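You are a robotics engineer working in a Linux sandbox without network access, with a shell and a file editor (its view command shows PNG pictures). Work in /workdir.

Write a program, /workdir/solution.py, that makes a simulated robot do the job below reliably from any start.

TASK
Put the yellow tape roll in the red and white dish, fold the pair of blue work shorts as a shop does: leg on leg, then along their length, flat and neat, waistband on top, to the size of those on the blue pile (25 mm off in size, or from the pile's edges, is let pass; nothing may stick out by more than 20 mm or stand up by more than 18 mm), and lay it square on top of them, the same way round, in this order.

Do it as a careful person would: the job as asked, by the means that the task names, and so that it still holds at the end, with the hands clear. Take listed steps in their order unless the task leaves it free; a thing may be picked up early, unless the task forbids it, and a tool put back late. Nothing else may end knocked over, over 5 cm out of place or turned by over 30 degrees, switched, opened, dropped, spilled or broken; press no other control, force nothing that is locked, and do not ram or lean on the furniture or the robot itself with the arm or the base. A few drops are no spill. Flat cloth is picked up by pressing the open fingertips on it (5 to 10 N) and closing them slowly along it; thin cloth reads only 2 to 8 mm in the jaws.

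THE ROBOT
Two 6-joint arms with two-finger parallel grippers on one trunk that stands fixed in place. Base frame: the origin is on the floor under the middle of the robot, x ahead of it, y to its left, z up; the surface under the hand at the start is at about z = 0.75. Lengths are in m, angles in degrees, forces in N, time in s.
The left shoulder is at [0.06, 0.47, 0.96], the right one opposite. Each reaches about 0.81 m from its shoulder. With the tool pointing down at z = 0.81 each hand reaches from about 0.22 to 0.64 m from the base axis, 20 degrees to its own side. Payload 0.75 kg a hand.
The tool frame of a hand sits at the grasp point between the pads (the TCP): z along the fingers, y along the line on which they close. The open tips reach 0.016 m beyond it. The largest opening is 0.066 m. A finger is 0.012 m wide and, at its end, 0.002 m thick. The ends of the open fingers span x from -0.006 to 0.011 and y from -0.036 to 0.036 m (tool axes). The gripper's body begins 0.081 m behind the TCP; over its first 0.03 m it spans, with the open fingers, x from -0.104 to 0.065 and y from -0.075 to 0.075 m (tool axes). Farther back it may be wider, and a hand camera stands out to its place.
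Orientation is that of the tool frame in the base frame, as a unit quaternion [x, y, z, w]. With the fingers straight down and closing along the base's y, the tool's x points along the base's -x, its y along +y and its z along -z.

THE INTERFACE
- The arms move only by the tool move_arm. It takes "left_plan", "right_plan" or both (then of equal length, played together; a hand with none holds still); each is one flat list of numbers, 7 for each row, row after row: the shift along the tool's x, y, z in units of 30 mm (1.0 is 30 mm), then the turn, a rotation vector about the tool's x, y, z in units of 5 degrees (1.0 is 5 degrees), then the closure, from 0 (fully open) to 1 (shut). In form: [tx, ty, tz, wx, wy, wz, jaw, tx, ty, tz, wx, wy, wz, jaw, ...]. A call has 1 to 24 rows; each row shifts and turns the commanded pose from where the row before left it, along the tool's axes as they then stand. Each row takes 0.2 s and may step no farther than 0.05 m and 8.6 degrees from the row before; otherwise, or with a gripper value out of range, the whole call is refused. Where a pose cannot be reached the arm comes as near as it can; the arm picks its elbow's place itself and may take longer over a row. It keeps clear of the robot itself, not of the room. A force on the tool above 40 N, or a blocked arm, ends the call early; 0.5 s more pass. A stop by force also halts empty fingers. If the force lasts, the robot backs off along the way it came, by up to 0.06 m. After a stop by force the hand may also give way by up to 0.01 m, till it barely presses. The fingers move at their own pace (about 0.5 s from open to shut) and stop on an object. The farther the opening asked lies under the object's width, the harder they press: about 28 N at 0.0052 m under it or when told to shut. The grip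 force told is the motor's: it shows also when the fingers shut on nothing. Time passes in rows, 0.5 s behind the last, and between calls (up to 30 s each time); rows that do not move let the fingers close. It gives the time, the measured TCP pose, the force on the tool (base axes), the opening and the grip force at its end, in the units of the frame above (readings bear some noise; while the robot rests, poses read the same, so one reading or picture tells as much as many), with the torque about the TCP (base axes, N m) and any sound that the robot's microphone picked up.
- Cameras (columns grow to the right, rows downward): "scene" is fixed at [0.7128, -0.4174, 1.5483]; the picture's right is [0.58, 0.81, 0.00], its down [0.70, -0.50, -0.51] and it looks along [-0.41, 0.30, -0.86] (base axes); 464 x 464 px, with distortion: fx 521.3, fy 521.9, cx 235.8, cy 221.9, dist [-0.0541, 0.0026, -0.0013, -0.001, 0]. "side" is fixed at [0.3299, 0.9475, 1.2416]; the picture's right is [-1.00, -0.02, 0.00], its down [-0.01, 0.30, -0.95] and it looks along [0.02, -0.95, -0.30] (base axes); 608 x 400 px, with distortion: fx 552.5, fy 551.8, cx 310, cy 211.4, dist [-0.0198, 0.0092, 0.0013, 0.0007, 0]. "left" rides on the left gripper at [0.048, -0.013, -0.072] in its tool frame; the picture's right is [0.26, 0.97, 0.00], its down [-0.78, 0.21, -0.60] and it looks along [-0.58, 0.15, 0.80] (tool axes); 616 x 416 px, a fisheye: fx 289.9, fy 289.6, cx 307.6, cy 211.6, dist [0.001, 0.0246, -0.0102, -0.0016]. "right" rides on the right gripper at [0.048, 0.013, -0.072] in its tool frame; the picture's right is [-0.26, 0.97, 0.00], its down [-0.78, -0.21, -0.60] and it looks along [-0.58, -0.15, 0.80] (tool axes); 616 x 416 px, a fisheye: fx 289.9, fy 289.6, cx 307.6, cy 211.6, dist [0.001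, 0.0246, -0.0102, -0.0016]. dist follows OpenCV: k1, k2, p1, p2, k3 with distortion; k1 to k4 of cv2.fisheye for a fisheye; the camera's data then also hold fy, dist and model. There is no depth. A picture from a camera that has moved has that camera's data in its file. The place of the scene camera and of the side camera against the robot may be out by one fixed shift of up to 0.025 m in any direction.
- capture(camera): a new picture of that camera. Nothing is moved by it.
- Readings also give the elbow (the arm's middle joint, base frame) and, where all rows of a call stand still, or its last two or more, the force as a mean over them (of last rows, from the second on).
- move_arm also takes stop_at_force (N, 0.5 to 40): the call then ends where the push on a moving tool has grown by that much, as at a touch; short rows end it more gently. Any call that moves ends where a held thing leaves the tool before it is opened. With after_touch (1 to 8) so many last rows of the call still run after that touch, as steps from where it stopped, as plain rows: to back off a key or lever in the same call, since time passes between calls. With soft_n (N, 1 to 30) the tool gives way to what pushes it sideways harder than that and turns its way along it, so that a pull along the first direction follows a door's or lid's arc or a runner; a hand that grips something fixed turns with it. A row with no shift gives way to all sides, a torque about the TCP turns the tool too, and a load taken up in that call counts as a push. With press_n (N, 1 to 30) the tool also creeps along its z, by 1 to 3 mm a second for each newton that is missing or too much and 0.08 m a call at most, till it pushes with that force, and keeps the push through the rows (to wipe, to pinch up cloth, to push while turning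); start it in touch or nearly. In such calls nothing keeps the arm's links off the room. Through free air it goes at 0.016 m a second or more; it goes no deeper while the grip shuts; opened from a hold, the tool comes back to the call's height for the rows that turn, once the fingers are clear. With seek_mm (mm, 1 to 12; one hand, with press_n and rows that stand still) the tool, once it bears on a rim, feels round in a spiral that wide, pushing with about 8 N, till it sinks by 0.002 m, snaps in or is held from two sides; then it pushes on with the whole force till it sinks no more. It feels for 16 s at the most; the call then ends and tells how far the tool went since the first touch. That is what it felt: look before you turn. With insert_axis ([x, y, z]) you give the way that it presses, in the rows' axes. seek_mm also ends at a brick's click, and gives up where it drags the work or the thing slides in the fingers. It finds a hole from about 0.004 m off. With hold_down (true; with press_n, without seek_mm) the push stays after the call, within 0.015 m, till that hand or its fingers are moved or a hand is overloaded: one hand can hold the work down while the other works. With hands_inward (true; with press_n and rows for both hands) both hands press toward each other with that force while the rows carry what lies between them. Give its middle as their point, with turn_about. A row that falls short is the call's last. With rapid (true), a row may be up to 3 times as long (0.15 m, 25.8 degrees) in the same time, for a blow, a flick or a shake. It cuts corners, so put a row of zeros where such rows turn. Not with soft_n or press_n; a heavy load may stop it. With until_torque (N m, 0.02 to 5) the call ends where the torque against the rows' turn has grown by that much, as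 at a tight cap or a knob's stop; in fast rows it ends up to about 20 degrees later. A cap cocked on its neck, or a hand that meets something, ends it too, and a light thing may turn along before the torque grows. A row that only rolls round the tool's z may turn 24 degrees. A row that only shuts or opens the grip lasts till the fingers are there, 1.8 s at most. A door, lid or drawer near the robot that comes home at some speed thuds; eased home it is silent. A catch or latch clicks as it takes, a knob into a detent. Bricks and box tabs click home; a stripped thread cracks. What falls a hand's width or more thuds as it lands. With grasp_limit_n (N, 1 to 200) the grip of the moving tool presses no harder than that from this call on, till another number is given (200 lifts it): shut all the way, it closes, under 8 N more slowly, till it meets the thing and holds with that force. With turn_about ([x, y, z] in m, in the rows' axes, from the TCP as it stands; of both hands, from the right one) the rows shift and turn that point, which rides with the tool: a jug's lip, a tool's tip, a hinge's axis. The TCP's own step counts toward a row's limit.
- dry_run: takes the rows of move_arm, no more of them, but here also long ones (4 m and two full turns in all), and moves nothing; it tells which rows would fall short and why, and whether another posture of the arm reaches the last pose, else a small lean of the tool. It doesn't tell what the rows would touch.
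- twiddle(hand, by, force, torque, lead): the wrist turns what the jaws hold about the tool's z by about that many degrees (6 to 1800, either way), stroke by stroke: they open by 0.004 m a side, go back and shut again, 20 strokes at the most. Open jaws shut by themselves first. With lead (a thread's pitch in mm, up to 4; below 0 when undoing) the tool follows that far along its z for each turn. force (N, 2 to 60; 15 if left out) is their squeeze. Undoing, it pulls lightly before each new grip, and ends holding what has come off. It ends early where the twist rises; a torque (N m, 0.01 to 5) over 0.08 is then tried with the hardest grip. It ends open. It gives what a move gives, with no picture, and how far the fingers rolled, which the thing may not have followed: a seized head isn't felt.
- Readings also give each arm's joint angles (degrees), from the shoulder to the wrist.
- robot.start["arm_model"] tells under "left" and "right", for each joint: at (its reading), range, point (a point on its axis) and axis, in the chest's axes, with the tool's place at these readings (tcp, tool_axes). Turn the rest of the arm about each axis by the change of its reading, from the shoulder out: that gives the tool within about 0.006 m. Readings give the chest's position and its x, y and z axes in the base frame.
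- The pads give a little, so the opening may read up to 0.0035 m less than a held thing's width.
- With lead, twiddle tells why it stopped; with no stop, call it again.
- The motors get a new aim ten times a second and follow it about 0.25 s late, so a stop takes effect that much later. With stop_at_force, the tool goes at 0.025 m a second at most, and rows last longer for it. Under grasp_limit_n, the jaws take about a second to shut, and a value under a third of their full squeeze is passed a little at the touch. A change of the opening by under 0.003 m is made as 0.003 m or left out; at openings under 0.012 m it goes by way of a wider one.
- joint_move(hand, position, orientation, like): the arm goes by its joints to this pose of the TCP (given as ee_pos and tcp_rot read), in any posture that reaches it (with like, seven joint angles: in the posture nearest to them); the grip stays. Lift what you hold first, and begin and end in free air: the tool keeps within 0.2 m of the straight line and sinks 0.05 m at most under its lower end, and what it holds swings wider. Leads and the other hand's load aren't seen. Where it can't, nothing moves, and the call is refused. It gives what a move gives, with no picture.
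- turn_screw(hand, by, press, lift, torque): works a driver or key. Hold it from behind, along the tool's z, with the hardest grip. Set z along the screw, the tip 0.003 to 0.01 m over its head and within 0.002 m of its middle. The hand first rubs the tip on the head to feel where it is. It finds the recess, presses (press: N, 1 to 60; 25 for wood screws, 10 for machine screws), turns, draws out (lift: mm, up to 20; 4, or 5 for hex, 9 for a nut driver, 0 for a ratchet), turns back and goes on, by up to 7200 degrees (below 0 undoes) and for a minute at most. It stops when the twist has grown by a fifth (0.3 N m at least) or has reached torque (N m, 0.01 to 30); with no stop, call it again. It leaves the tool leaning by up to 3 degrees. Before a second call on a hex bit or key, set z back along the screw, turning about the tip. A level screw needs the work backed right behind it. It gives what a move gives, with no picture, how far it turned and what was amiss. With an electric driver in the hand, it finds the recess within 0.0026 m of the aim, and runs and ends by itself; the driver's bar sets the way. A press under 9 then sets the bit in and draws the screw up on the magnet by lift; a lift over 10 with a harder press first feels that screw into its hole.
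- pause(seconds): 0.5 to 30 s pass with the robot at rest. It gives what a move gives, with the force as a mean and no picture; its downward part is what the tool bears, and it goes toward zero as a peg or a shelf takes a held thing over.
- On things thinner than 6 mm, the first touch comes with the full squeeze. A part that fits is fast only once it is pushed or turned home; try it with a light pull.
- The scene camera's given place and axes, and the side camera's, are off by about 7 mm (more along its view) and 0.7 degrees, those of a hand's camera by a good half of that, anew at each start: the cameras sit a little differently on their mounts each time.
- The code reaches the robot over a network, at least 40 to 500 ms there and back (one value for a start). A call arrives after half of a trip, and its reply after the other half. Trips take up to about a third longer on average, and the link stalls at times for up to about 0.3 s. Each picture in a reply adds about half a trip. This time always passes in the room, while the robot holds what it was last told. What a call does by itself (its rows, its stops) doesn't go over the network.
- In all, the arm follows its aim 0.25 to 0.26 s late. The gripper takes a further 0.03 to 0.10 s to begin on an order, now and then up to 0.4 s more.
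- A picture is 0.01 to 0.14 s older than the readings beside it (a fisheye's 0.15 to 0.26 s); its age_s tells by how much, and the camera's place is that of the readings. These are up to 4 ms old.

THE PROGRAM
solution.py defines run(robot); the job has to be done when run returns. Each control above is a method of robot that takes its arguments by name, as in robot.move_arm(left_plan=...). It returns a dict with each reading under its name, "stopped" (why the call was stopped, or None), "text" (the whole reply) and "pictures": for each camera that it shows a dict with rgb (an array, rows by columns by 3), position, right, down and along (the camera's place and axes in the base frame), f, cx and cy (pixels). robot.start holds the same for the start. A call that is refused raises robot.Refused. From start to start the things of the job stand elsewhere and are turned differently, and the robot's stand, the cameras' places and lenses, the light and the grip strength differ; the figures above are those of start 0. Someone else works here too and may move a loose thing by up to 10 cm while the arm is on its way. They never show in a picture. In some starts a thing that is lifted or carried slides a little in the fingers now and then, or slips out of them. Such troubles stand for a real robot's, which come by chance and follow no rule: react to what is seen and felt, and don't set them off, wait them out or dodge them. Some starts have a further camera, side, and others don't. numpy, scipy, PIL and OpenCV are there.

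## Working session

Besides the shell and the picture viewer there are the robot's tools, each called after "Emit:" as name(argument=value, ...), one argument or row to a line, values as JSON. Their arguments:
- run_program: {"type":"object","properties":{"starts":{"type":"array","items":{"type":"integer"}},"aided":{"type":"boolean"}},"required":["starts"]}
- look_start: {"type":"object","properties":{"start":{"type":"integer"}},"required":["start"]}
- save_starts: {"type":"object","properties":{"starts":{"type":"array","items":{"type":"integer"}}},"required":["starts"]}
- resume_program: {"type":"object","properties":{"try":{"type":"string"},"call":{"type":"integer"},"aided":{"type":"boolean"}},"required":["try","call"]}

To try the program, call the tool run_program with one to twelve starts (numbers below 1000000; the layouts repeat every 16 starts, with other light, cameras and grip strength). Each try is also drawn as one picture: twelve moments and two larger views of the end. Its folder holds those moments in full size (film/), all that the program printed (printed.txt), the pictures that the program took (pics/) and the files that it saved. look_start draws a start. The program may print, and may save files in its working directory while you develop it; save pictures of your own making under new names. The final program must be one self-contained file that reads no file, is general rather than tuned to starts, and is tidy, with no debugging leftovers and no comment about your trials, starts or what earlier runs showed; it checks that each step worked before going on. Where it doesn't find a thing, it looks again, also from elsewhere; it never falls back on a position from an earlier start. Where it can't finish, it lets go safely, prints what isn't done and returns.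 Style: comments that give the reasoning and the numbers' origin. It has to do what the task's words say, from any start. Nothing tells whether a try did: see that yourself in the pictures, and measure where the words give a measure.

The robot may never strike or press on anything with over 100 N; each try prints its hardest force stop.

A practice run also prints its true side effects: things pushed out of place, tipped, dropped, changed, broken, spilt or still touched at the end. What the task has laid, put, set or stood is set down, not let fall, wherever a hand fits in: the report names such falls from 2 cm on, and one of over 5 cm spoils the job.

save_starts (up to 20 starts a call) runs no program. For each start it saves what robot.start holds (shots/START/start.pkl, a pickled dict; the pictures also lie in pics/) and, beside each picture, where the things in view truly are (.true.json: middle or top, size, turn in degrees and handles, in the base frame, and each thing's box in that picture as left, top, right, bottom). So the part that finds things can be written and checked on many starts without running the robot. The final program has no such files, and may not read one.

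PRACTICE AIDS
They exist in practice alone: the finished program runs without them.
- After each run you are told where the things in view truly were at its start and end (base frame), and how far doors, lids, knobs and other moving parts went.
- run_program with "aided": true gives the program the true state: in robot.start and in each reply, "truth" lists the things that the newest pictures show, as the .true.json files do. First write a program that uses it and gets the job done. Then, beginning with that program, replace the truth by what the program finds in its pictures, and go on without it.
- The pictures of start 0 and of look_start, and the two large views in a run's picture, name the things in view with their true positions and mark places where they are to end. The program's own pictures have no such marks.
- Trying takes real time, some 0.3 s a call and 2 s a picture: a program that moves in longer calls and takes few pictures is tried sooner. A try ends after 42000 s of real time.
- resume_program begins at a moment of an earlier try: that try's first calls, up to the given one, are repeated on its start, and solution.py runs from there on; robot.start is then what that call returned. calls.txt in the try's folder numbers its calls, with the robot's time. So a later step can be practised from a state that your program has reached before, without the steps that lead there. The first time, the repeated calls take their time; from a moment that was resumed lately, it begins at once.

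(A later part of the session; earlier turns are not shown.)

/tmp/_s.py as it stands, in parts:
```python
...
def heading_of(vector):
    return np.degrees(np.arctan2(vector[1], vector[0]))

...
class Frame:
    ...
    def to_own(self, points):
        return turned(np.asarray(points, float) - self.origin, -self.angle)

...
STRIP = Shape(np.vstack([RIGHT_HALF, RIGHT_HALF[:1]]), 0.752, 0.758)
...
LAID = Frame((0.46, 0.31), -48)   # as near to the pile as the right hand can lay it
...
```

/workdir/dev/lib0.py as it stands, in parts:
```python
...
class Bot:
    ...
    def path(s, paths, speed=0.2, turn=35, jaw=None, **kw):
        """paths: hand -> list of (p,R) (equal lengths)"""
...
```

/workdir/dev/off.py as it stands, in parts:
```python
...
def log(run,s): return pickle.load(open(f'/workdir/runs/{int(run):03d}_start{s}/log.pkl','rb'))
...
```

View /workdir/tmp/m.png

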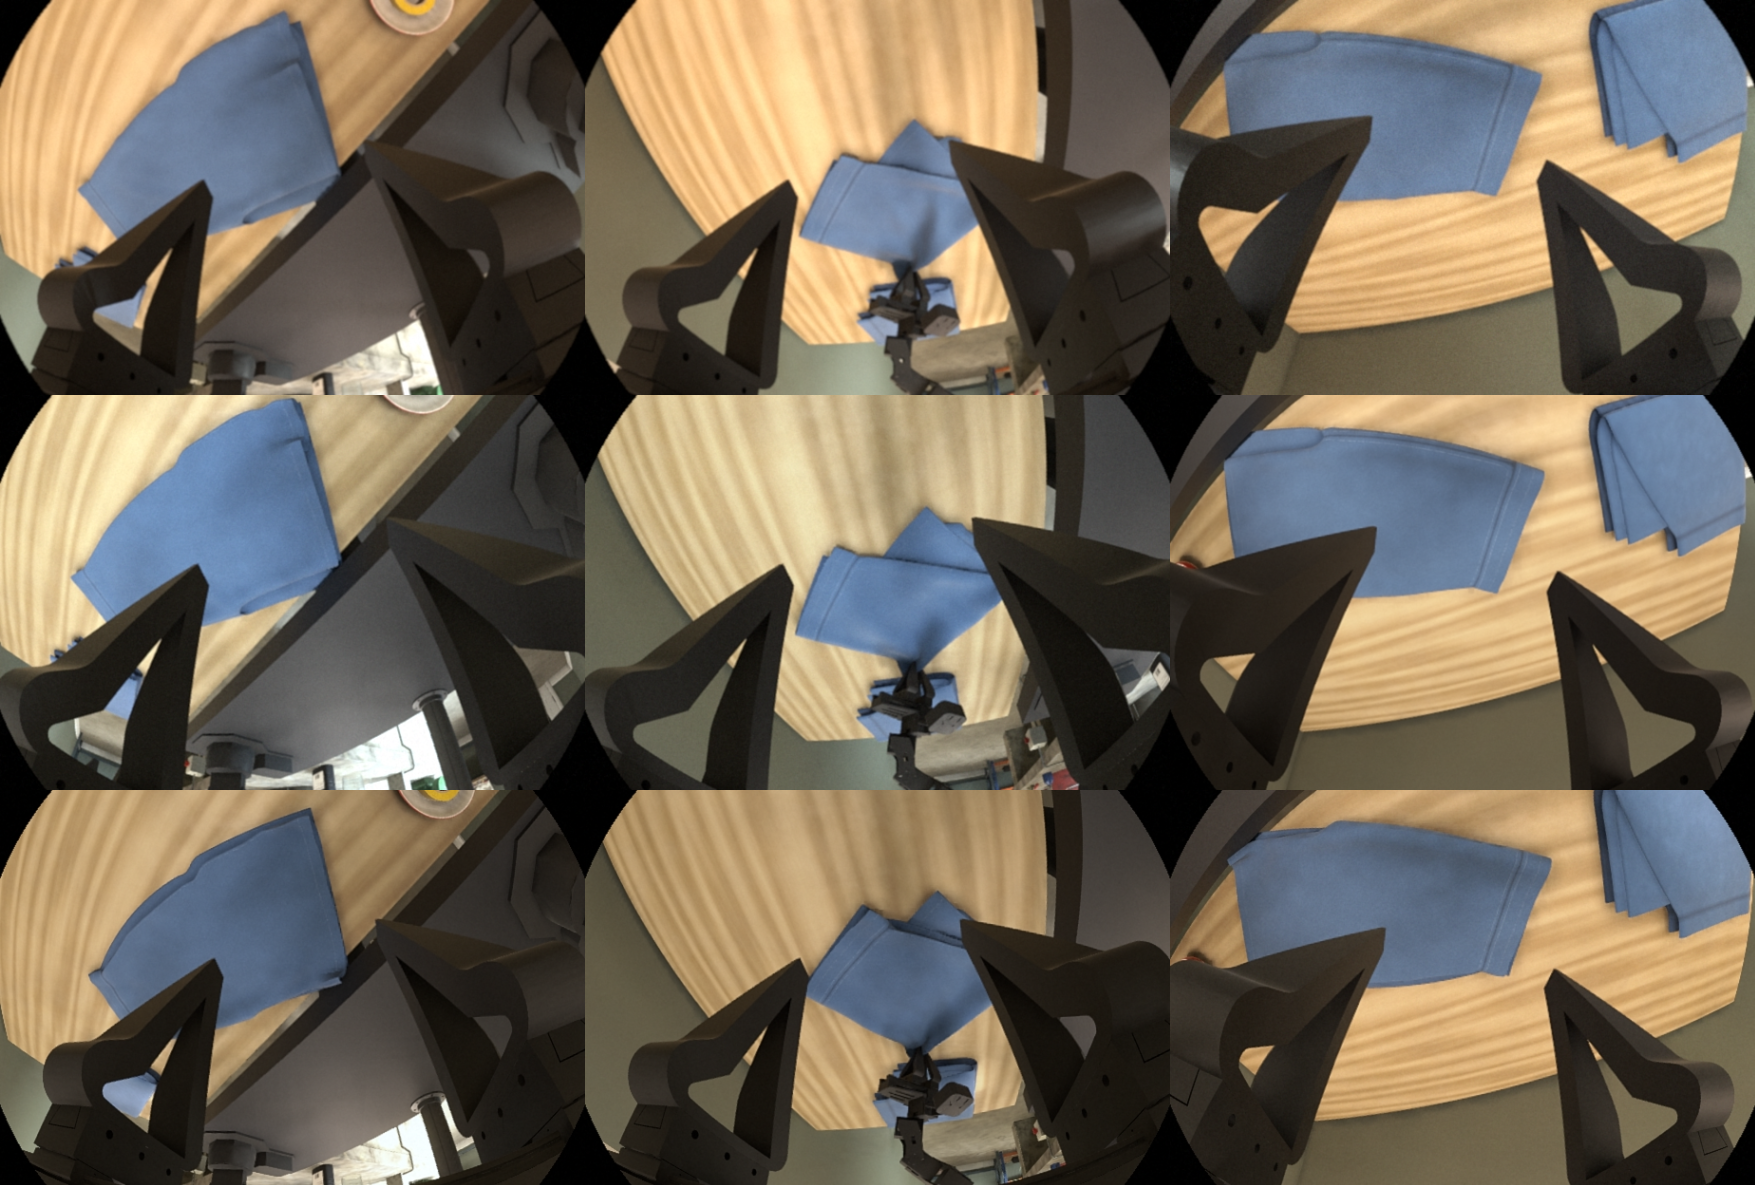

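```bash
cd /workdir; cat > tmp/l14.py <<'E'
import sys,re,glob; sys.path.insert(0,'dev')
from off import *
exec(''.join(open('src/%s.py'%n).read() for n in ('c_arms','d_tape','e_fold','f_pile')))
mm=lambda a:np.round(np.array(a)*1000).astype(int).tolist()
for run,s in ((31,126),(32,126),(34,142),(34,158),(34,174)):
    try: L=log(run,s)
    except Exception as e: print(run,s,'nolog'); continue
    txt=open(f'runs/{run:03d}_start{s}/dbg.txt').read()
    cs=[o for e in L if re.match('cap right (check_fold|released)',e[0]) for o in e[1].get('truth',[]) if o['name'].startswith('pair')]
    if cs:
        o=cs[0]; w=np.mean(o['own_corners'][2:],0)[:2]; a=heading_of(np.array(o['neck'][:2])-w)-90-LAID.angle
        print(run,s,'top %.1f'%a,[mm(LAID.to_own(c[:2])) for c in o['own_corners']+[o['neck']]])
    else: print(run,s,'no check_fold')
txt=open('runs/034_start174/dbg.txt').read().split('\n')
i=[k for k,l in enumerate(txt) if 'fit STRIP' in l][-1]
print('\n'.join(l[:230] for l in txt[i:i+26]))
E
python3 tmp/l14.py; sed -n '75,110p' runs/035_start190/calls.txt | awk '{printf "%s%s ",$2,substr($4,1,1)}'
```

```text
31 126 top 4.0 [[115, -288], [191, -315], [258, -188], [236, -167], [234, 4]]
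32 126 no check_fold
34 142 top 5.7 [[151, -292], [184, -278], [240, -143], [235, -166], [220, 27]]
34 158 top 5.3 [[145, -307], [175, -288], [254, -141], [243, -178], [232, 17]]
34 174 top 5.8 [[109, -249], [172, -289], [253, -140], [229, -177], [224, 15]]
    fit STRIP guess [ 0.132 -0.057] 48.9 -> [ 0.13  -0.073] 50.2 seen 1.37 left w=[-0.9  2.5  1.9] dp=[1. 5. 4.] right w=[ 6.   2.7 -1.6] dp=[-2. -4.  1.] scene w=[-0.8  0.  -0.8] dp=[10. -3. 12.]
 89 t=110.7(3298) approach:677 move L n=7 p=[0.294 0.061 0.791] d=[ 5 -4  4] F=[ 3 -3  4] w=0.0656 g=0  
 89 t=110.7(3298) approach:677 move R n=7 p=[ 0.456 -0.073  0.789] d=[0 1 2] F=[-15 -13   1] w=0.0656 g=0  
 90 t=111.5(3322) touch:667 settle L n=1 p=[0.289 0.064 0.786] d=[ 0  0 -2] F=[ 3 -6  2] w=0.0656 g=0  
 91 t=112.3(3350) touch:668 move L n=1 p=[0.289 0.063 0.776] d=[ 0 -1  4] F=[ 1 -2 10] w=0.0656 g=0  
 91 t=112.3(3350) touch:668 move R n=1 p=[ 0.458 -0.071  0.774] d=[2 2 3] F=[-5 -5  3] w=0.0656 g=0  
 92 t=113.7(3405) touch:671 grip L n=4 p=[0.289 0.062 0.775] d=[ 0 -2  4] F=[-2  3 13] w=0.0656 g=0 press_n=8 
 92 t=113.7(3405) touch:671 grip R n=4 p=[ 0.458 -0.07   0.765] d=[ 2  4 -6] F=[ 0 -1  7] w=0.0656 g=1 press_n=8 
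 93 t=115.1(3473) touch:671 grip L n=4 p=[0.289 0.062 0.775] d=[ 0 -2  0] F=[ 1  3 11] w=0.0656 g=0 press_n=8 
 93 t=115.1(3473) touch:671 grip R n=4 p=[ 0.458 -0.068  0.765] d=[3 5 0] F=[ 3  2 12] w=0.0660 g=1 press_n=8 
 94 t=115.9(3509) touch:667 settle L n=1 p=[0.283 0.067 0.785] d=[-6  3 -2] F=[-1  2 -7] w=0.0656 g=0  
 95 t=116.7(3542) touch:667 settle L n=1 p=[0.289 0.065 0.789] d=[0 0 2] F=[-2  3 -1] w=0.0656 g=0  
 96 t=117.7(3585) touch:668 move L n=2 p=[0.292 0.058 0.779] d=[ 3 -6  8] F=[ 0 -4  4] w=0.0656 g=0  
 97 t=119.0(3646) touch:671 grip L n=4 p=[0.292 0.057 0.774] d=[ 3 -7  2] F=[-6  9 14] w=0.0656 g=0 press_n=8 
 98 t=120.4(3708) touch:671 grip L n=4 p=[0.292 0.057 0.774] d=[ 4 -7  0] F=[-5  5 12] w=0.0656 g=0 press_n=8 
 99 t=121.2(3743) touch:667 settle L n=1 p=[0.29  0.063 0.789] d=[ 1 -1  2] F=[ 2 -4 -6] w=0.0656 g=0  
100 t=122.2(3785) touch:668 move L n=2 p=[0.29  0.062 0.779] d=[ 2 -2  8] F=[ 0 -3  3] w=0.0656 g=0  
101 t=123.6(3851) touch:671 grip L n=4 p=[0.291 0.06  0.774] d=[ 3 -4  3] F=[-5  4 16] w=0.0656 g=0 press_n=8 
102 t=125.0(3920) touch:671 grip L n=4 p=[0.292 0.06  0.774] d=[ 3 -4  0] F=[-4  5 12] w=0.0656 g=0 press_n=8 
103 t=127.6(4058) pinch:682 shut L n=3 p=[0.295 0.06  0.774] d=[ 6 -4  0] F=[-4  7 10] w=0.0080 g=18 press_n=8 
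103 t=127.6(4058) pinch:682 shut R n=3 p=[ 0.458 -0.067  0.765] d=[3 6 0] F=[ 0 -2 11] w=0.0028 g=30 press_n=8 
104 t=128.3(4098) clamp:663 shut L n=1 p=[0.295 0.06  0.774] d=[ 6 -4  0] F=[-2  5 12] w=0.0072 g=23 grasp_limit_n=24 
104 t=128.3(4098) clamp:663 shut R n=1 p=[ 0.458 -0.067  0.765] d=[3 6 0] F=[-3 -4 12] w=0.0028 g=30 grasp_limit_n=24 
105 t=129.5(4159) lift:686 move L n=3 p=[0.298 0.059 0.8  ] d=[ 3 -1 -4] F=[-1  3 -7] w=0.0072 g=22  
105 t=129.5(4159) lift:686 move R n=3 p=[ 0.461 -0.061  0.796] d=[3 6 2] F=[-5 -6 -4] w=0.0024 g=30  
106 t=130.3(4194) touch:667 settle R n=1 p=[ 0.455 -0.069  0.79 ] d=[-1  4  2] F=[14 15 -4] w=0.0024 g=30  
94.0m 95.6m 96.4m 97.9m 98.8m 99.8m 100.8m 101.8m 102.8m 103.8m 104.7m 104.7c 107.1m 107.2c 107.3c 107.5c 110.0m 110.7m 111.7m 113.1m 114.5m 115.3m 116.3m 117.7m 119.0m 119.8m 120.8m 122.2m 123.6m 126.4m 127.2m 128.8m 130.2m 135.1m 138.5m 139.5m 
```

```bash
cd /workdir; cat dev/hook.py | head -90; cat dev/g12.py | head -50
```

```text
# ================================================================ practice only
import pickle as _pickle, inspect as _inspect, time as _time, traceback as _tb
np.set_printoptions(precision=3, suppress=True, linewidth=200)
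_LOG = []; _T = {}; _T0 = _time.time(); _ARMS = []
def dbg(*a):
    with open('dbg.txt', 'a') as f: print(*a, file=f)
_LOW = ('send', 'move', 'settle', 'grip', 'shut', 'press', 'look', 'move_arm', 'capture', 'pause', '_where', 'wrapped', '<listcomp>', '<dictcomp>', '<genexpr>', 'snap')
def _where():
    f = _inspect.currentframe(); names = []
    while f is not None and f.f_code.co_name in _LOW: names.append(f.f_code.co_name); f = f.f_back
    return '%s:%d' % (f.f_code.co_name, f.f_lineno), names[-1]
def _state():
    import copy
    return copy.deepcopy({k: v for k, v in vars(_ARMS[-1]).items() if k not in ('robot', 'reading')}) if _ARMS else None
class _Proxy:
    def __init__(s, robot): s.r = robot; s.start = robot.start; s.Refused = robot.Refused; s.last = robot.start; s.n = 0; s.tag = None; s.note(robot.start)
    def note(s, r):
        for o in r.get('truth', []):
            if o['name'].startswith('folded') and o['centre'][2] < 0.766: continue
            _T[o['name']] = o
    def move_arm(s, **kw):
        r = s.last = s.r.move_arm(**kw); s.n += 1; w, how = _where()
        opts = {k: v for k, v in kw.items() if not k.endswith('_plan')}
        _LOG.append(('move ' + w, dict({k: v for k, v in r.items() if k != 'text'}, _plans=kw, _n=s.n, **{'_state': _state()}), opts))
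        for h in HANDS:
            if h + '_plan' in kw:
                p = np.array(r[h + '_ee_pos']); d = np.round((p - _ARMS[-1].aim[h][0]) * 1000).astype(int) if _ARMS else ''
                dbg('%3d t=%.1f(%d) %s %s %s n=%d p=%s d=%s F=%s w=%.4f g=%.0f %s %s' % (s.n, r['t'], _time.time() - _T0, w, how, h[0].upper(), len(kw[h + '_plan']) // 7, p, d, np.round(r[h + '_contact_force']).astype(int), r[h + '_gripper_width'], r[h + '_grip_force'], ' '.join('%s=%s' % (k, np.round(v, 2)) for k, v in opts.items()), ('STOP ' + str(r['stopped'])[:70]) if r['stopped'] else ' '.join('SHORT %s %s' % (k[:5], v) for k, v in r.items() if 'out of reach' in k)))
        return r
    def pause(s, **kw): s.n += 1; s.last = s.r.pause(**kw); return s.last
    def capture(s, camera):
        r = s.r.capture(camera=camera); s.n += 1; s.note(r); tag = s.tag or _where()[0]
        r = dict(r, state={k: v for k, v in s.last.items() if k not in ('pictures', 'text')}, _n=s.n, _state=_state())
        if _ARMS: r['twist'] = _ARMS[-1].twist(camera, _ARMS[-1].place(camera)) if camera in HANDS else _ARMS[-1].scene_error
        _LOG.append(('cap %s %s' % (camera, tag), r))
        o = [o for o in r.get('truth', []) if o['name'] == 'pair of blue work shorts']
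        dbg('%3d cap %s %s' % (s.n, camera, tag), *(('corners', o[0]['own_corners'], 'top', o[0]['top_z'], 'neck', o[0].get('neck'), 'ext', o[0].get('corners')) if o else ()))
        return r
def snap(arms, tag, *cams):
    arms.robot.tag = tag
    for c in cams:
        try: arms.robot.capture(camera=c)
        except arms.robot.Refused: pass
    arms.robot.tag = None
_init = Arms.__init__
def _new_init(self, robot): _init(self, robot); _ARMS.append(self)
Arms.__init__ = _new_init
_fit = fit_shape
def fit_shape(views, shape, guess, *a, **k):
    f, seen = _fit(views, shape, guess, *a, **k)
    name = ([n for n, v in globals().items() if v is shape] + ['?'])[0]
    dbg('    fit', name, 'guess', guess.origin, '%.1f' % guess.angle, '->', f.origin, '%.1f' % f.angle, 'seen %.2f' % seen, *['%s w=%s dp=%s' % (v.camera, np.round(np.degrees(v.error[:3]), 1), np.round(v.error[3:] * 1000)) for v in views])
    return f, seen
def _finder(fn, name):
    def wrapped(view, *a, **k):
        p = fn(view, *a, **k); t = _T.get(name)
        dbg('    find', name, view.camera, p, '' if p is None or t is None else 'err %s' % np.round((p - t['centre'][:2]) * 1000))
        return p
    return wrapped
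find_tape = _finder(find_tape, 'yellow tape roll'); find_dish = _finder(find_dish, 'red and white dish')
_TAPES = [(0.468,-0.373),(0.492,-0.317),(0.426,-0.334),(0.533,-0.314),(0.529,-0.353),(0.545,-0.309),(0.515,-0.305),(0.46,-0.39),(0.447,-0.381),(0.459,-0.309),(0.472,-0.365),(0.499,-0.321),(0.495,-0.333),(0.482,-0.406),(0.553,-0.302),(0.499,-0.348)]
def _layout():
    o = _T.get('yellow tape roll')
    return 0 if o is None else int(np.argmin([np.hypot(o['centre'][0] - x, o['centre'][1] - y) for x, y in _TAPES]))
def _wrap_run(body):
    def run(robot):
        p = _Proxy(robot)
        try: body(p)
        except Exception: dbg(_tb.format_exc()); print(_tb.format_exc()[-300:])
        finally: _pickle.dump(_LOG, open('log.pkl', 'wb'))
    return run

_VAR = {(443.5, 0.70): (3, 0, (0, 0)), (444.9, 0.74): (3, 0, (0, -0.012)), (490.6, 0.63): (3, 0, (-0.01, 0)), (605.7, -0.51): (3, 0, (0, 0)),
        (477.1, 0.65): (3, 0, (0, -0.012)), (483.0, 0.66): (3, 0, (-0.01, 0)), (438.3, 0.73): (0, 0, (0, 0)), (471.5, 0.67): (0, 0, (0, -0.012)),
        (498.7, 0.64): (0, 0, (-0.01, 0)), (605.7, 0.47): (3, -0.011, (0, 0)), (473.3, 0.73): (3, -0.011, (0, 0)), (468.7, 0.75): (0, 0, (0, -0.012))}
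_V = [None]
_send, _move = Arms.send, Arms.move
_TOW = [0]
def _caller(n=2):
    f = _inspect.currentframe()
    for _ in range(n): f = f.f_back
    return f
def _new_move(self, ways, speed=0.24, **k):
    f = _caller(); name = f.f_code.co_name
    _TOW[0] = name == 'draw_onto_pile' and speed < 0.06
    _move(self, ways, speed, **k); _TOW[0] = 0
    if name == 'carry': snap(self, 'carry', 'scene', 'right')
    if name == 'lift' and f.f_back.f_code.co_name == 'pinch_fold': snap(self, 'pinched', 'right', 'left', 'scene')
    if name == 'draw_onto_pile' and speed == 0.15: snap(self, 'tow', 'left')
_new_move.__code__ = _new_move.__code__.replace(co_name='move')
def send(self, rows, **options):
    if not _TOW[0]: return _send(self, rows, **options)
    for first in range(0, len(rows['left']), 6):
        last = _send(self, {'left': rows['left'][first:first + 6]}, **options)
        if last is not None: return first + last
        snap(self, 'tow', 'left')
Arms.move, Arms.send = _new_move, send
_lp = lay_on_pile
def pinch_fold(arms, strip):
    _LOG.append(('strip', dict(origin=strip.origin, angle=strip.angle, _n=arms.robot.n, _state=_state())))
    level, dv, shift = _V[0]
    def pose(hand, level, shift):
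        point = strip.at(*np.add(FOLD_GRIPS[hand], shift), CLOTH + 0.003)
        return tips_at(point + xyz(0.006 * unit(heading_of(SHOULDER[hand] - point))), fold_axes(hand, strip.angle) @ rotation(np.radians([-level, 0, 0])))
    poses = {'left': pose('left', 0, (0, 0)), 'right': pose('right', level, (0, dv))}
    for force in (8, 10, 12):
        press_on_fold(arms, poses, force)
        arms.pinch(poses, force, 3)
        arms.lift(poses, 0.03)
        wide = arms.width('right') > 0.0081 and force < 12
        poses = {hand: p for hand, p in poses.items() if not holds_cloth(arms, [hand], FOUR_SHEETS) or hand == 'right' and wide}
        if not poses:
            return
        if force < 12:
            arms.touch(poses, force)
            arms.grip(dict.fromkeys(poses, OPEN), 3, press_n=force)
            if 'right' in poses: poses['right'] = pose('right', 3, np.add((0, dv), shift if wide else 0))
    check_grips(arms, HANDS)
def lay_on_pile(arms, pile, top):
    _LOG.append(('frames', dict(pile=(pile.origin, pile.angle), top=(top.origin, top.angle), _n=arms.robot.n, _state=_state()))); _lp(arms, pile, top)
_run = run
```

```bash
cd /workdir; cmp solution.py tmp/solution_059.py && echo same; wc -l solution.py src/*.py; ls | head -50
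```

```text
same
  1308 solution.py
   175 src/a_base.py
   277 src/b_vision.py
   236 src/c_arms.py
   138 src/d_tape.py
   295 src/e_fold.py
   146 src/f_pile.py
    33 src/g_run.py
  2608 total
dev
pics
runs
shots
solution.py
src
start0
tmp
```

```bash
cd /workdir; grep -n "twist\|def check_fold\|skew" src/*.py
```

```text
src/c_arms.py:29:    8 mm off the table. Fits to the shorts measure that twist; all poses given here allow for it.
src/c_arms.py:39:        self.twists = {hand: [(SHOULDER[hand], np.zeros(3), np.radians([4.0, 4.0, 4.0]))] for hand in HANDS}
src/c_arms.py:50:    def twist(self, hand, position):
src/c_arms.py:51:        """The twist expected at a place and its doubt; it drifts by some 4 degrees a metre."""
src/c_arms.py:53:                            for place, _, doubt in self.twists[hand]])
src/c_arms.py:54:        twist = (weights * [twist for _, twist, _ in self.twists[hand]]).sum(0) / weights.sum(0)
src/c_arms.py:55:        return twist, np.hypot(weights.max(0) ** -0.5, np.radians(0.5))
src/c_arms.py:59:        return position, rotation(self.twist(hand, position)[0]) @ axes
src/c_arms.py:77:        twist, doubt = self.twist(hand, pose[0])
src/c_arms.py:78:        view = View(hand, picture, np.r_[twist, 0, 0, 0], np.r_[doubt, [0.003] * 3], pose, self.width(hand))
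src/c_arms.py:93:            self.twists[view.camera].append((view.pivot, view.error[:3], view.doubt[:3]))
src/c_arms.py:126:        axes = rotation(-self.twist(hand, position)[0]) @ axes
src/d_tape.py:21:        # Hands twisted against each other see the shorts 0.1 m apart, too far for one fit to begin with.
src/e_fold.py:242:def pinch_fold(arms, strip, twist):
src/e_fold.py:243:    """The fold is set askew by half of `twist`, which lays the top half turned back on the legs by that."""
src/e_fold.py:244:    slope = np.radians(twist / 2)
src/e_fold.py:263:def check_fold(arms):
src/e_fold.py:270:        skew = heading_of(top.to_base(BAND_CORNER.corners[1]) - arms.place('left')[:2]) - LAID.angle - 8
src/e_fold.py:271:        if seen > 0.13 and abs(skew) < 16:
src/e_fold.py:276:def fold_along_length(arms, strip, twist):
src/e_fold.py:278:    pinch_fold(arms, strip, twist)
src/f_pile.py:42:def tow_twist(pile):
src/f_pile.py:79:def band_askew(arms, towed):
src/f_pile.py:105:    square = pile.angle - tow_twist(pile) - STAYING_SHARE * band_askew(arms, towed)
src/g_run.py:26:        top = fold_along_length(arms, strip, tow_twist(pile))
```

```bash
cd /workdir; sed -n 150,295p src/e_fold.py; sed -n 1,146p src/f_pile.py; cat src/g_run.py
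```

```text
    def pose(hand, inside, height):
        u = stations[hand]
        return reaching(hand, shorts.at(u, inside - np.interp(u, *SIDE.T), height), tool(shorts.angle + FACING[hand]))

    starts = {hand: pose(hand, 0.15, CLOTH + TIP + 0.003) for hand in stations}
    arms.approach(starts, 0.04)
    arms.touch(starts, 2)
    heights = {hand: arms.place(hand)[2] + SWEEP_RISE for hand in stations}
    for inside in (0.15, 0.115, 0.075, 0.035, -0.005):
        arms.move({hand: [pose(hand, inside, heights[hand])] for hand in stations}, speed=0.12)
    arms.move({hand: [pose(hand, 0.015, heights[hand] + 0.06)] for hand in stations})


def find_strip(arms, guess):
    for height in (1.05, 1.12):
        arms.move({hand: [reaching(hand, guess.at(u, v, height), tool(guess.angle + FACING[hand]))]
                   for hand, u, v in (('left', 0.36, -0.03), ('right', 0.04, -0.26))}, openings=dict.fromkeys(HANDS, OPEN))
        views = [arms.look(camera) for camera in HANDS + ('scene',)]
        strip, seen = fit_shape(views, STRIP, search_shape(views, STRIP, guess, 0.06, 10))
        if seen > 0.7:
            return strip
    raise Failed('the legs do not lie on each other')


def fold_leg_on_leg(arms, shorts):
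    hem_corner = draw_hem_in(arms, shorts)
    # The slide draws the waist's corner some 20 mm toward the hem.
    grips = {'left': take_waist(arms, Frame(shorts.to_base((LENGTH - 0.02, WAIST)), shorts.angle + 5)),
             'right': take_hem(arms, hem_corner)}
    shorts = draw_round(arms, shorts, grips)
    lay_flap(arms, shorts, grips)
    stroke_outward(arms, shorts, {'left': 0.31, 'right': 0.05})
    arms.move({'left': [PILE_VIEW]}, openings={'left': OPEN})   # out of the other hand's way
    stroke_outward(arms, shorts, {'right': 0.17})
    return shorts


# ---------------------------------------------------------------- along their length
# Both hands pinch the line of the fold and lift it till both ends hang. Laid down backward, the
# legs go under and the waistband lies on top.

# The grips' u and v. A fold at u = 0.202 leaves the waist half as long as the pile. Its bend takes up
# 3 mm more, and the end that is let go first rolls on by another 5 mm.
FOLD_GRIPS = {'left': (0.205, -0.04), 'right': (0.21, -0.25)}
PRESS_TILT = {'left': 0, 'right': -3}   # about the tool's x; so far out, pressing tips the right hand the other way
ONE_LEG = 0.004                   # doubled in the jaws, a leg's two sheets read up to this
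BOTH_LEGS = 0.0055                # and all four sheets 6 to 8 mm
PLEATED = 0.0081                  # any wider, the outer leg lies in two pleats that shut the inner one out
LAID = Frame((0.46, 0.31), -48)   # as near to the pile as the right hand can lay it
CARRY_SLACK = 0.004               # the arms err by this much, and a taut fold draws the inner leg out of the jaws
LAY_DOWN = ((0.27, 1.04), (0.22, 0.99), (0.15, 0.94), (0.025, 0.815), (0.0, 0.795))   # u and z of the grips


def fold_axes(hand, angle):
    """The jaws across the fold. The hands face each other and lean apart, which leaves 40 mm between them."""
    return tool(angle + FACING[hand], 12)


def tilted(axes, angle):
    return axes @ rotation(np.radians([angle, 0, 0]))


def fold_poses(frame, u, height, span):
    """Both hands on the fold, which is `span` long between them."""
    left = FOLD_GRIPS['left'][1]
    right = left - span + (CARRY_SLACK if height > 0.9 else 0)
    return {hand: reaching(hand, frame.at(u, v, height), fold_axes(hand, frame.angle)) for hand, v in zip(HANDS, (left, right))}


def press_on_fold(arms, poses, force):
    """Bear on the strip with open fingers, and level the first of these hands if it needs that.

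    A finger that bears alone on the legs' side gathers the cloth badly, most of all by the crotch,
    where their edges lie loose. That shows as some 0.3 N m about the tool's x, and a turn of
    2 degrees lowers the other finger by 2 mm.
    """
    hand, (position, axes) = next(iter(poses.items()))
    sense = -np.sign(FACING[hand])
    arms.approach(poses, OPEN)
    free = arms.torque(hand)[0]
    arms.touch(poses, force)
    for turn in (2, 3.5):
        if sense * (arms.torque(hand)[0] - free) < 0.15:
            return
        arms.touch({hand: (position, tilted(axes, sense * turn))}, force)


def holds_both_legs(arms, hand):
    """By the middle seam the legs are joined, so pleats in the left hand do no harm."""
    return arms.holds(hand, BOTH_LEGS) and (hand == 'left' or arms.width(hand) < PLEATED)


def pinch_fold(arms, strip, twist):
    """The fold is set askew by half of `twist`, which lays the top half turned back on the legs by that."""
    slope = np.radians(twist / 2)
    points = {hand: strip.at(u + slope * (FOLD_GRIPS['left'][1] - v), v, CLOTH + 0.003) for hand, (u, v) in FOLD_GRIPS.items()}
    # A pressing hand creeps away from its shoulder by about 6 mm.
    poses = {hand: tips_at(point + xyz(0.006 * unit(heading_of(SHOULDER[hand] - point))),
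                           tilted(fold_axes(hand, strip.angle), PRESS_TILT[hand]))
             for hand, point in points.items()}
    for force in (8, 10, 12):
        press_on_fold(arms, poses, force)
        arms.pinch(poses, force, 3)
        arms.lift(poses, 0.03)
        poses = {hand: pose for hand, pose in poses.items() if not holds_both_legs(arms, hand)}
        if not poses:
            return
        if force < 12:   # spread the top sheet again, or the next pinch would gather it twice over
            arms.touch(poses, force)
            arms.grip(dict.fromkeys(poses, OPEN), 3, press_n=force)
    check_grips(arms, HANDS)


def check_fold(arms):
    """The waistband has to lie flat on top of both legs; give the frame of that top half."""
    for spot in ((0.42, -0.10, 1.05), (0.34, -0.16, 1.1)):
        arms.move({'right': [reaching('right', spot, tool(90))]}, openings={'right': OPEN})
        views = [arms.look('right'), arms.look('scene')]
        top, seen = fit_shape(views, BAND_CORNER, search_shape(views, BAND_CORNER, LAID, 0.06, 15))
        # From the left hand the band's inner end lies 8 degrees off u; a leg that swung loose turns it far more.
        skew = heading_of(top.to_base(BAND_CORNER.corners[1]) - arms.place('left')[:2]) - LAID.angle - 8
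        if seen > 0.13 and abs(skew) < 16:
            return top
    raise Failed('the second fold did not come to lie flat and even')


def fold_along_length(arms, strip, twist):
    """Ends with the left hand still holding the corner where the two folds meet; gives the top half's frame."""
    pinch_fold(arms, strip, twist)
    span = np.linalg.norm((arms.place('left') - arms.place('right'))[:2])

    def carry(way, speed):
        stages = [fold_poses(*stage, span) for stage in way]
        arms.move({hand: [stage[hand] for stage in stages] for hand in HANDS}, speed=speed)

    carry([(strip, 0.245, 0.92)], 0.18)
    lifted, hung = strip.to_base((0.29, 0)), LAID.to_base((LAY_DOWN[0][0], 0))
    carry([(Frame(lifted + share * (hung - lifted), strip.angle + share * (LAID.angle - strip.angle)), 0, LAY_DOWN[0][1])
           for share in np.linspace(0, 1, 5)], 0.18)
    carry([(LAID, u, height) for u, height in LAY_DOWN[1:]], 0.16)
    check_grips(arms, HANDS)
    if not arms.holds('right', ONE_LEG):
        raise Failed('the inner leg slipped out of the fingers')
    arms.grip({'right': 0.033})
    arms.move({'right': [fold_poses(LAID, u, height, span)['right'] for u, height in ((-0.01, 0.835), (0.03, 0.93))]})
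    return check_fold(arms)
# ---------------------------------------------------------------- onto the pile
# Only the left hand gets to the pile. Hanging from one hand the shorts would fall into pleats, so
# they are drawn there by their lifted corner and steered like a trailer.

MIDDLE = np.array([0.131, -0.158])   # of the folded shorts' weight, in their frame
TOW_GRIP = np.array([0.027, -0.039])   # the left hand's place in that frame; the jaws hold the first 22 mm upright
# The hand comes in right over the pile's waist corner, so that this meets the cloth where it is lifted.
ENTRY = np.array([0.308, -0.222])
LAST_LEG = 0.07
SET_HEIGHT = PILE_TOP + 0.04
# The halts over the pile, each with the way that is left and the grip's height. The legs sag under
# the top half, and the pile's waist corner would catch in them; so they are lifted well over it.
FIRST_HALTS = ((0.305, 0.915), (0.26, 0.915), (0.22, 0.915))
# From 0.12 m on the cloth climbs over the pile's edge and may take the top pair along, so those steps are short.
LAST_HALTS = ((0.19, 0.915), (0.155, 0.885), (0.13, 0.863), (0.11, 0.855), (0.09, 0.855),
              (LAST_LEG, 0.855), (0.048, 0.845), (0.025, 0.834))
# The waistband's edge as it lies to the hand at the last of the first halts. Hanging from there, the
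# top half is turned by 14 degrees; of any more or less, half stays when it is let down.
TOWED_BAND = Shape([(0.19, -0.145), (0.19, 0.05)], 0.753, 0.762)
BAND_TURN, STAYING_SHARE = 14, 0.5
# Where the cloth stands highest: along the cross fold and at both ends of the waistband. Each pat
# has its u and v, its yaw, its opening and the thickness of the cloth there, pressed flat.
PATS = ((0.022, -0.05, 0, 0.06, 0.005), (0.018, -0.045, 0, 0.026, 0.005), (0.018, -0.14, 0, 0.06, 0.005),
        (0.018, -0.235, 0, 0.06, 0.004), (0.016, -0.235, 0, 0.026, 0.004),
        (0.248, -0.182, -90, 0.026, 0.0), (0.255, -0.032, 0, 0.04, 0.0))


def tow_pose(place, angle, height):
    """The hand turns with the shorts, but stays 15 degrees short of its wrist's stop at 175."""
    yaw = max(angle - 90, heading_of(place[:2] - SHOULDER['left'][:2]) - 160)
    return reaching('left', xyz(place, height), tool(yaw))


def swung(angle, way):
    """The shorts' heading after they were drawn along a way of straight legs."""
    axis, length = heading_of(TOW_GRIP - MIDDLE), np.linalg.norm(TOW_GRIP - MIDDLE)
    for step in np.diff(way, axis=0):
        angle = wrap(trailing(angle + axis, step, length) - axis)
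    return angle


def tow_twist(pile):
    """How far the way to this pile will turn the top half on the legs.

    Drawn up at a heading of 53 degrees the halves keep together; each degree more turns it by 0.22.
    """
    heading = heading_of(pile.to_base(ENTRY) - LAID.to_base((0, FOLD_GRIPS['left'][1])))
    return np.clip(0.22 * (heading - 53), -3, 3)


def tow_to_entry(arms, pile):
    """Lift the corner and draw it up to the pile; give the hand's place with the shorts' heading."""
    way = np.linspace(arms.place('left')[:2], pile.to_base(ENTRY), 7)
    heights = np.interp(np.linalg.norm(way - way[-1], axis=1), (0, 0.06), (0.9, 0.855))
    arms.move({'left': [tow_pose(place, swung(LAID.angle, [way[0], place]), height)
                        for place, height in zip(way, heights)]}, speed=0.15)
    check_grips(arms, ['left'])
    return Frame(way[-1], swung(LAID.angle, way))


def tow_over_pile(arms, towed, end, square, halts):
    """Go on through these halts of a way to `end` whose last leg leaves the shorts at the heading `square`.

    It goes slowly and in steps, so that cloth which snags slips off before it drags the top pair along.
    """
    knees = [end - LAST_LEG * unit(square + heading) for heading in np.arange(100, 175, 0.5)]
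    knee = min(knees, key=lambda knee: abs(swung(towed.angle, [towed.origin, knee, end]) - square))
    corners = np.array([end, knee, towed.origin])
    distances = (0, LAST_LEG, LAST_LEG + np.linalg.norm(towed.origin - knee))
    for to_go, height in halts:
        place = np.array([np.interp(to_go, distances, coordinates) for coordinates in corners.T])
        towed = Frame(place, swung(towed.angle, [towed.origin, place]))
        arms.move({'left': [tow_pose(place, towed.angle, height)]}, speed=0.05)
        arms.rest()
        check_grips(arms, ['left'])
    return towed


def band_askew(arms, towed):
    """By how much the waistband is turned from where the reckoning has it; 0 if it isn't clearly seen."""
    views, expected = [arms.look('left')], Frame(towed.origin, towed.angle + BAND_TURN)
    band, seen = fit_shape(views, TOWED_BAND, search_shape(views, TOWED_BAND, expected, 0.05, 20), (0.02, 10), 0.015)
    return np.clip(band.angle - expected.angle, -10, 10) if seen > 0.11 else 0.0


def follow_pile(arms, pile):
    """Look at the pile's corner just ahead of the hand; from so near, its u is sure to 3 mm."""
    views = [arms.look('left')]
    corner, seen = fit_shape(views, PILE_CORNER, search_shape(views, PILE_CORNER, pile, 0.05, 4), (0.03, 2), 0.012)
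    if seen < 0.12:
        return pile
    ahead = pile.to_own(corner.origin)[0]
    # More than the far look can err by means that the cloth has dragged the top pair. That turns
    # it too, so its middle has gone less far, and more along the hand's way, than its corner.
    dragged = max(0.0, -ahead - 0.008)
    return Frame(pile.to_base((0.8 * ahead, 0.5 * dragged)), pile.angle)


def draw_onto_pile(arms, pile, top):
    """Gives the pile's frame as it was last seen."""
    # From the grip to the waistband it is 244 mm, give or take 20; both ends share that difference.
    longer = np.clip(FOLDED[:, 0].max() - top.to_own(arms.place('left')[:2])[0] - 0.244, -0.02, 0.02)
    grip = TOW_GRIP - (0.6 * longer, 0)
    towed = tow_over_pile(arms, tow_to_entry(arms, pile), pile.to_base(grip), pile.angle, FIRST_HALTS)
    square = pile.angle - tow_twist(pile) - STAYING_SHARE * band_askew(arms, towed)
    tow_over_pile(arms, towed, pile.to_base(grip), square, LAST_HALTS)
    pile = follow_pile(arms, pile)
    end = tow_pose(pile.to_base(grip), pile.angle, SET_HEIGHT)
    arms.move({'left': [end]}, speed=0.1)
    arms.settle({'left': end}, 0.003)
    arms.grip({'left': 0.033})
    arms.move({'left': [tow_pose(pile.to_base(grip + (back, 0)), pile.angle, SET_HEIGHT + rise)
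                        for back, rise in ((-0.01, 0.045), (0.0, 0.065))]})
    return pile


def pat(arms, pile, u, v, yaw, opening, thickness):
    """Press the cloth down with both fingertips; stroking it would pull the layers apart."""
    pose = reaching('left', *tips_at(pile.at(u, v, PILE_TOP + thickness), tool(pile.angle + yaw)))
    arms.move({'left': [raised(pose, 0.06)]}, openings={'left': opening})
    arms.move({'left': [raised(pose, 0.02), pose]}, speed=0.08, touching=True)
    arms.grip({'left': opening}, 2)
    arms.move({'left': [raised(pose, 0.06)]})


def check_pile(arms, pile):
    """Seen from above, the heap has to show the pile's outline and no cloth far outside it.

    Cloth that hangs down a far side is hidden behind the heap, so it is looked at from two sides.
    """
    for u, v, yaw in ((0.14, -0.05, -90), (0.22, -0.26, 120)):
        arms.move({'left': [(pile.at(u, v, 1.1), tool(pile.angle + yaw))]}, openings={'left': OPEN})
        view = arms.look('left')
        _, seen = fit_shape([view], HEAP, pile, slack=(0.01, 2))
        points = pile.to_own(Border(view, HEAP).points())
        points = points[np.linalg.norm(points - FOLDED.mean(0), axis=1) < 0.4]
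        outside = [-cv2.pointPolygonTest(FOLDED.astype(np.float32), tuple(point), True) for point in points]
        if seen < 0.3 or np.percentile(outside, 97) > 0.03:   # 25 mm, and 5 for the measuring
            raise Failed('cloth shows beyond the edges of the pile')


def lay_on_pile(arms, pile, top):
    pile = draw_onto_pile(arms, pile, top)
    for where in PATS:
        pat(arms, pile, *where)
    check_pile(arms, pile)
# ---------------------------------------------------------------- the job

def let_go(arms):
    """Set down whatever is held and take the hands clear."""
    for hand in HANDS:
        if arms.holds(hand):
            low = reaching(hand, xyz(arms.place(hand), TAPE_GRIP + TIP), arms.pose(hand)[1])
            arms.move({hand: [low]}, touching=True, stop_at_force=15)
            arms.grip({hand: 0.033})
    for hand in HANDS:
        arms.lift([hand], max(0.0, 0.95 - arms.place(hand)[2]))


def run(robot):
    arms = Arms(robot)
    to_do = ['putting the tape roll in the dish', 'folding the shorts leg on leg',
             'folding them along their length', 'laying them square on the pile']
    try:
        survey(arms, PILE_VIEW[0], (0.38, -0.36, 1.1))
        put_tape_in_dish(arms)
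        to_do.pop(0)
        shorts = fold_leg_on_leg(arms, survey(arms, (0.4, 0.22, 1.1), (0.4, -0.22, 1.1)))
        pile = find_pile(arms)
        strip = find_strip(arms, shorts)
        to_do.pop(0)
        top = fold_along_length(arms, strip, tow_twist(pile))
        to_do.pop(0)
        lay_on_pile(arms, pile, top)
    except (Failed, robot.Refused) as trouble:
        print(f'Not done: {"; ".join(to_do)}. Reason: {trouble}.')
        let_go(arms)
    else:
        print('The tape roll is in the dish and the shorts lie folded on the pile.')
```

```bash
cd /workdir; ls -ld --time-style=full-iso runs/* | tail -24; ls -l --time-style=full-iso tmp/solution_05*.py
```

```text
drwxr-xr-x 4 agent agent 4096 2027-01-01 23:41:21.235093040 +0000 runs/057_start171
drwxr-xr-x 4 agent agent 4096 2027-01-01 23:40:42.047091607 +0000 runs/057_start172
drwxr-xr-x 4 agent agent 4096 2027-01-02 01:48:10.283371144 +0000 runs/058_start148
drwxr-xr-x 4 agent agent 4096 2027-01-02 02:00:53.915399054 +0000 runs/058_start216
drwxr-xr-x 4 agent agent 4096 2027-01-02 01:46:47.483368118 +0000 runs/058_start218
drwxr-xr-x 4 agent agent 4096 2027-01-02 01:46:02.151366461 +0000 runs/058_start219
drwxr-xr-x 4 agent agent 4096 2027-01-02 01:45:10.407364570 +0000 runs/058_start221
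drwxr-xr-x 4 agent agent 4096 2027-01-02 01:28:56.411328971 +0000 runs/058_start222
drwxr-xr-x 4 agent agent 4096 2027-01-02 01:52:13.323380027 +0000 runs/058_start223
drwxr-xr-x 4 agent agent 4096 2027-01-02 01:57:22.359391322 +0000 runs/058_start224
drwxr-xr-x 4 agent agent 4096 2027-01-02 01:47:50.659370427 +0000 runs/058_start227
drwxr-xr-x 4 agent agent 4096 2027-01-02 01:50:11.771375584 +0000 runs/058_start229
drwxr-xr-x 4 agent agent 4096 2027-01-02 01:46:05.499366583 +0000 runs/058_start230
drwxr-xr-x 4 agent agent 4096 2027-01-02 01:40:38.579354635 +0000 runs/058_start231
drwxr-xr-x 4 agent agent 4096 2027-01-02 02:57:17.339522716 +0000 runs/059_start245
drwxr-xr-x 4 agent agent 4096 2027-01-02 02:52:35.467512414 +0000 runs/059_start246
drwxr-xr-x 4 agent agent 4096 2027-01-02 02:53:12.619513771 +0000 runs/059_start247
drwxr-xr-x 4 agent agent 4096 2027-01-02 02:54:07.867515791 +0000 runs/059_start248
drwxr-xr-x 4 agent agent 4096 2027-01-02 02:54:08.759515823 +0000 runs/059_start249
drwxr-xr-x 4 agent agent 4096 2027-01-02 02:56:03.087520002 +0000 runs/059_start250
drwxr-xr-x 4 agent agent 4096 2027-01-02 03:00:38.299530061 +0000 runs/059_start251
drwxr-xr-x 4 agent agent 4096 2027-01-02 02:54:42.471517055 +0000 runs/059_start252
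drwxr-xr-x 4 agent agent 4096 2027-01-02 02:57:11.987522520 +0000 runs/059_start253
drwxr-xr-x 4 agent agent 4096 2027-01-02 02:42:05.779489399 +0000 runs/059_start254
-rw-r--r-- 1 agent agent 64104 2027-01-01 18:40:19.496129106 +0000 tmp/solution_052.py
-rw-r--r-- 1 agent agent 65563 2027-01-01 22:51:08.240945191 +0000 tmp/solution_057.py
-rw-r--r-- 1 agent agent 66339 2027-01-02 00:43:45.341135406 +0000 tmp/solution_058.py
-rw-r--r-- 1 agent agent 66338 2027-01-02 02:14:53.972468590 +0000 tmp/solution_059.py
```

```bash
cd /workdir; python3 - <<'E'
import os,glob,subprocess,collections,time
R=collections.defaultdict(list)
for d in sorted(glob.glob('runs/*')):
    n=os.path.basename(d)[:3]
    b=int(subprocess.check_output(['stat','-c','%W',d])); m=os.path.getmtime(d)
    R[n].append((b,m))
prev=None
for n in sorted(R)[-26:]:
    b=min(x[0] for x in R[n]); m0=min(x[1] for x in R[n]); m=max(x[1] for x in R[n])
    print(n,len(R[n]),time.strftime('%H:%M',time.gmtime(b)),time.strftime('%H:%M',time.gmtime(m0)),time.strftime('%H:%M',time.gmtime(m)),'gap from prev end %.0f'%((m-prev)/60) if prev else '')
    prev=m
E
sed -n 88,112p runs/059_start254/calls.txt | cut -c1-170
```

```text
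033 1 16:21 16:21 16:21 
034 12 16:21 16:21 16:21 gap from prev end 0
035 12 16:21 16:21 16:21 gap from prev end 0
036 1 16:21 16:21 16:21 gap from prev end -0
037 1 16:21 16:21 16:21 gap from prev end 0
038 1 16:21 16:21 16:21 gap from prev end 0
039 1 16:21 16:21 16:21 gap from prev end 0
040 1 16:21 16:21 16:21 gap from prev end 0
041 1 16:21 16:21 16:21 gap from prev end 0
042 1 16:21 16:21 16:21 gap from prev end 0
043 1 16:21 16:21 16:21 gap from prev end 0
044 12 16:21 16:21 16:21 gap from prev end 0
045 1 16:21 16:21 16:21 gap from prev end 0
046 1 16:35 16:56 16:56 gap from prev end 35
047 1 17:12 17:17 17:17 gap from prev end 21
048 1 17:17 17:23 17:23 gap from prev end 6
049 1 17:23 17:27 17:27 gap from prev end 4
050 1 17:44 17:59 17:59 gap from prev end 32
051 1 18:18 18:33 18:33 gap from prev end 33
052 12 18:41 19:30 19:36 gap from prev end 64
053 12 19:41 20:15 20:26 gap from prev end 50
055 12 20:36 21:17 21:31 gap from prev end 65
056 12 21:39 22:33 22:47 gap from prev end 77
057 12 22:51 23:37 23:55 gap from prev end 68
058 12 00:44 01:28 02:00 gap from prev end 125
059 10 02:15 02:42 03:00 gap from prev end 60
88 115.6 s move_arm
89 116.5 s move_arm
90 117.5 s move_arm
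91 119.0 s move_arm
92 120.5 s move_arm
93 121.5 s move_arm
94 122.6 s move_arm
95 124.0 s move_arm
96 125.5 s move_arm
97 126.3 s move_arm
98 127.4 s move_arm
99 128.8 s move_arm
100 130.3 s move_arm
101 134.7 s move_arm
102 135.5 s move_arm
103 136.8 s move_arm
104 138.7 s move_arm
105 143.4 s move_arm
106 146.9 s move_arm
107 147.9 s move_arm
108 149.6 s move_arm
109 151.8 s move_arm
110 152.0 s capture
111 152.2 s capture
112 153.6 s move_arm
```

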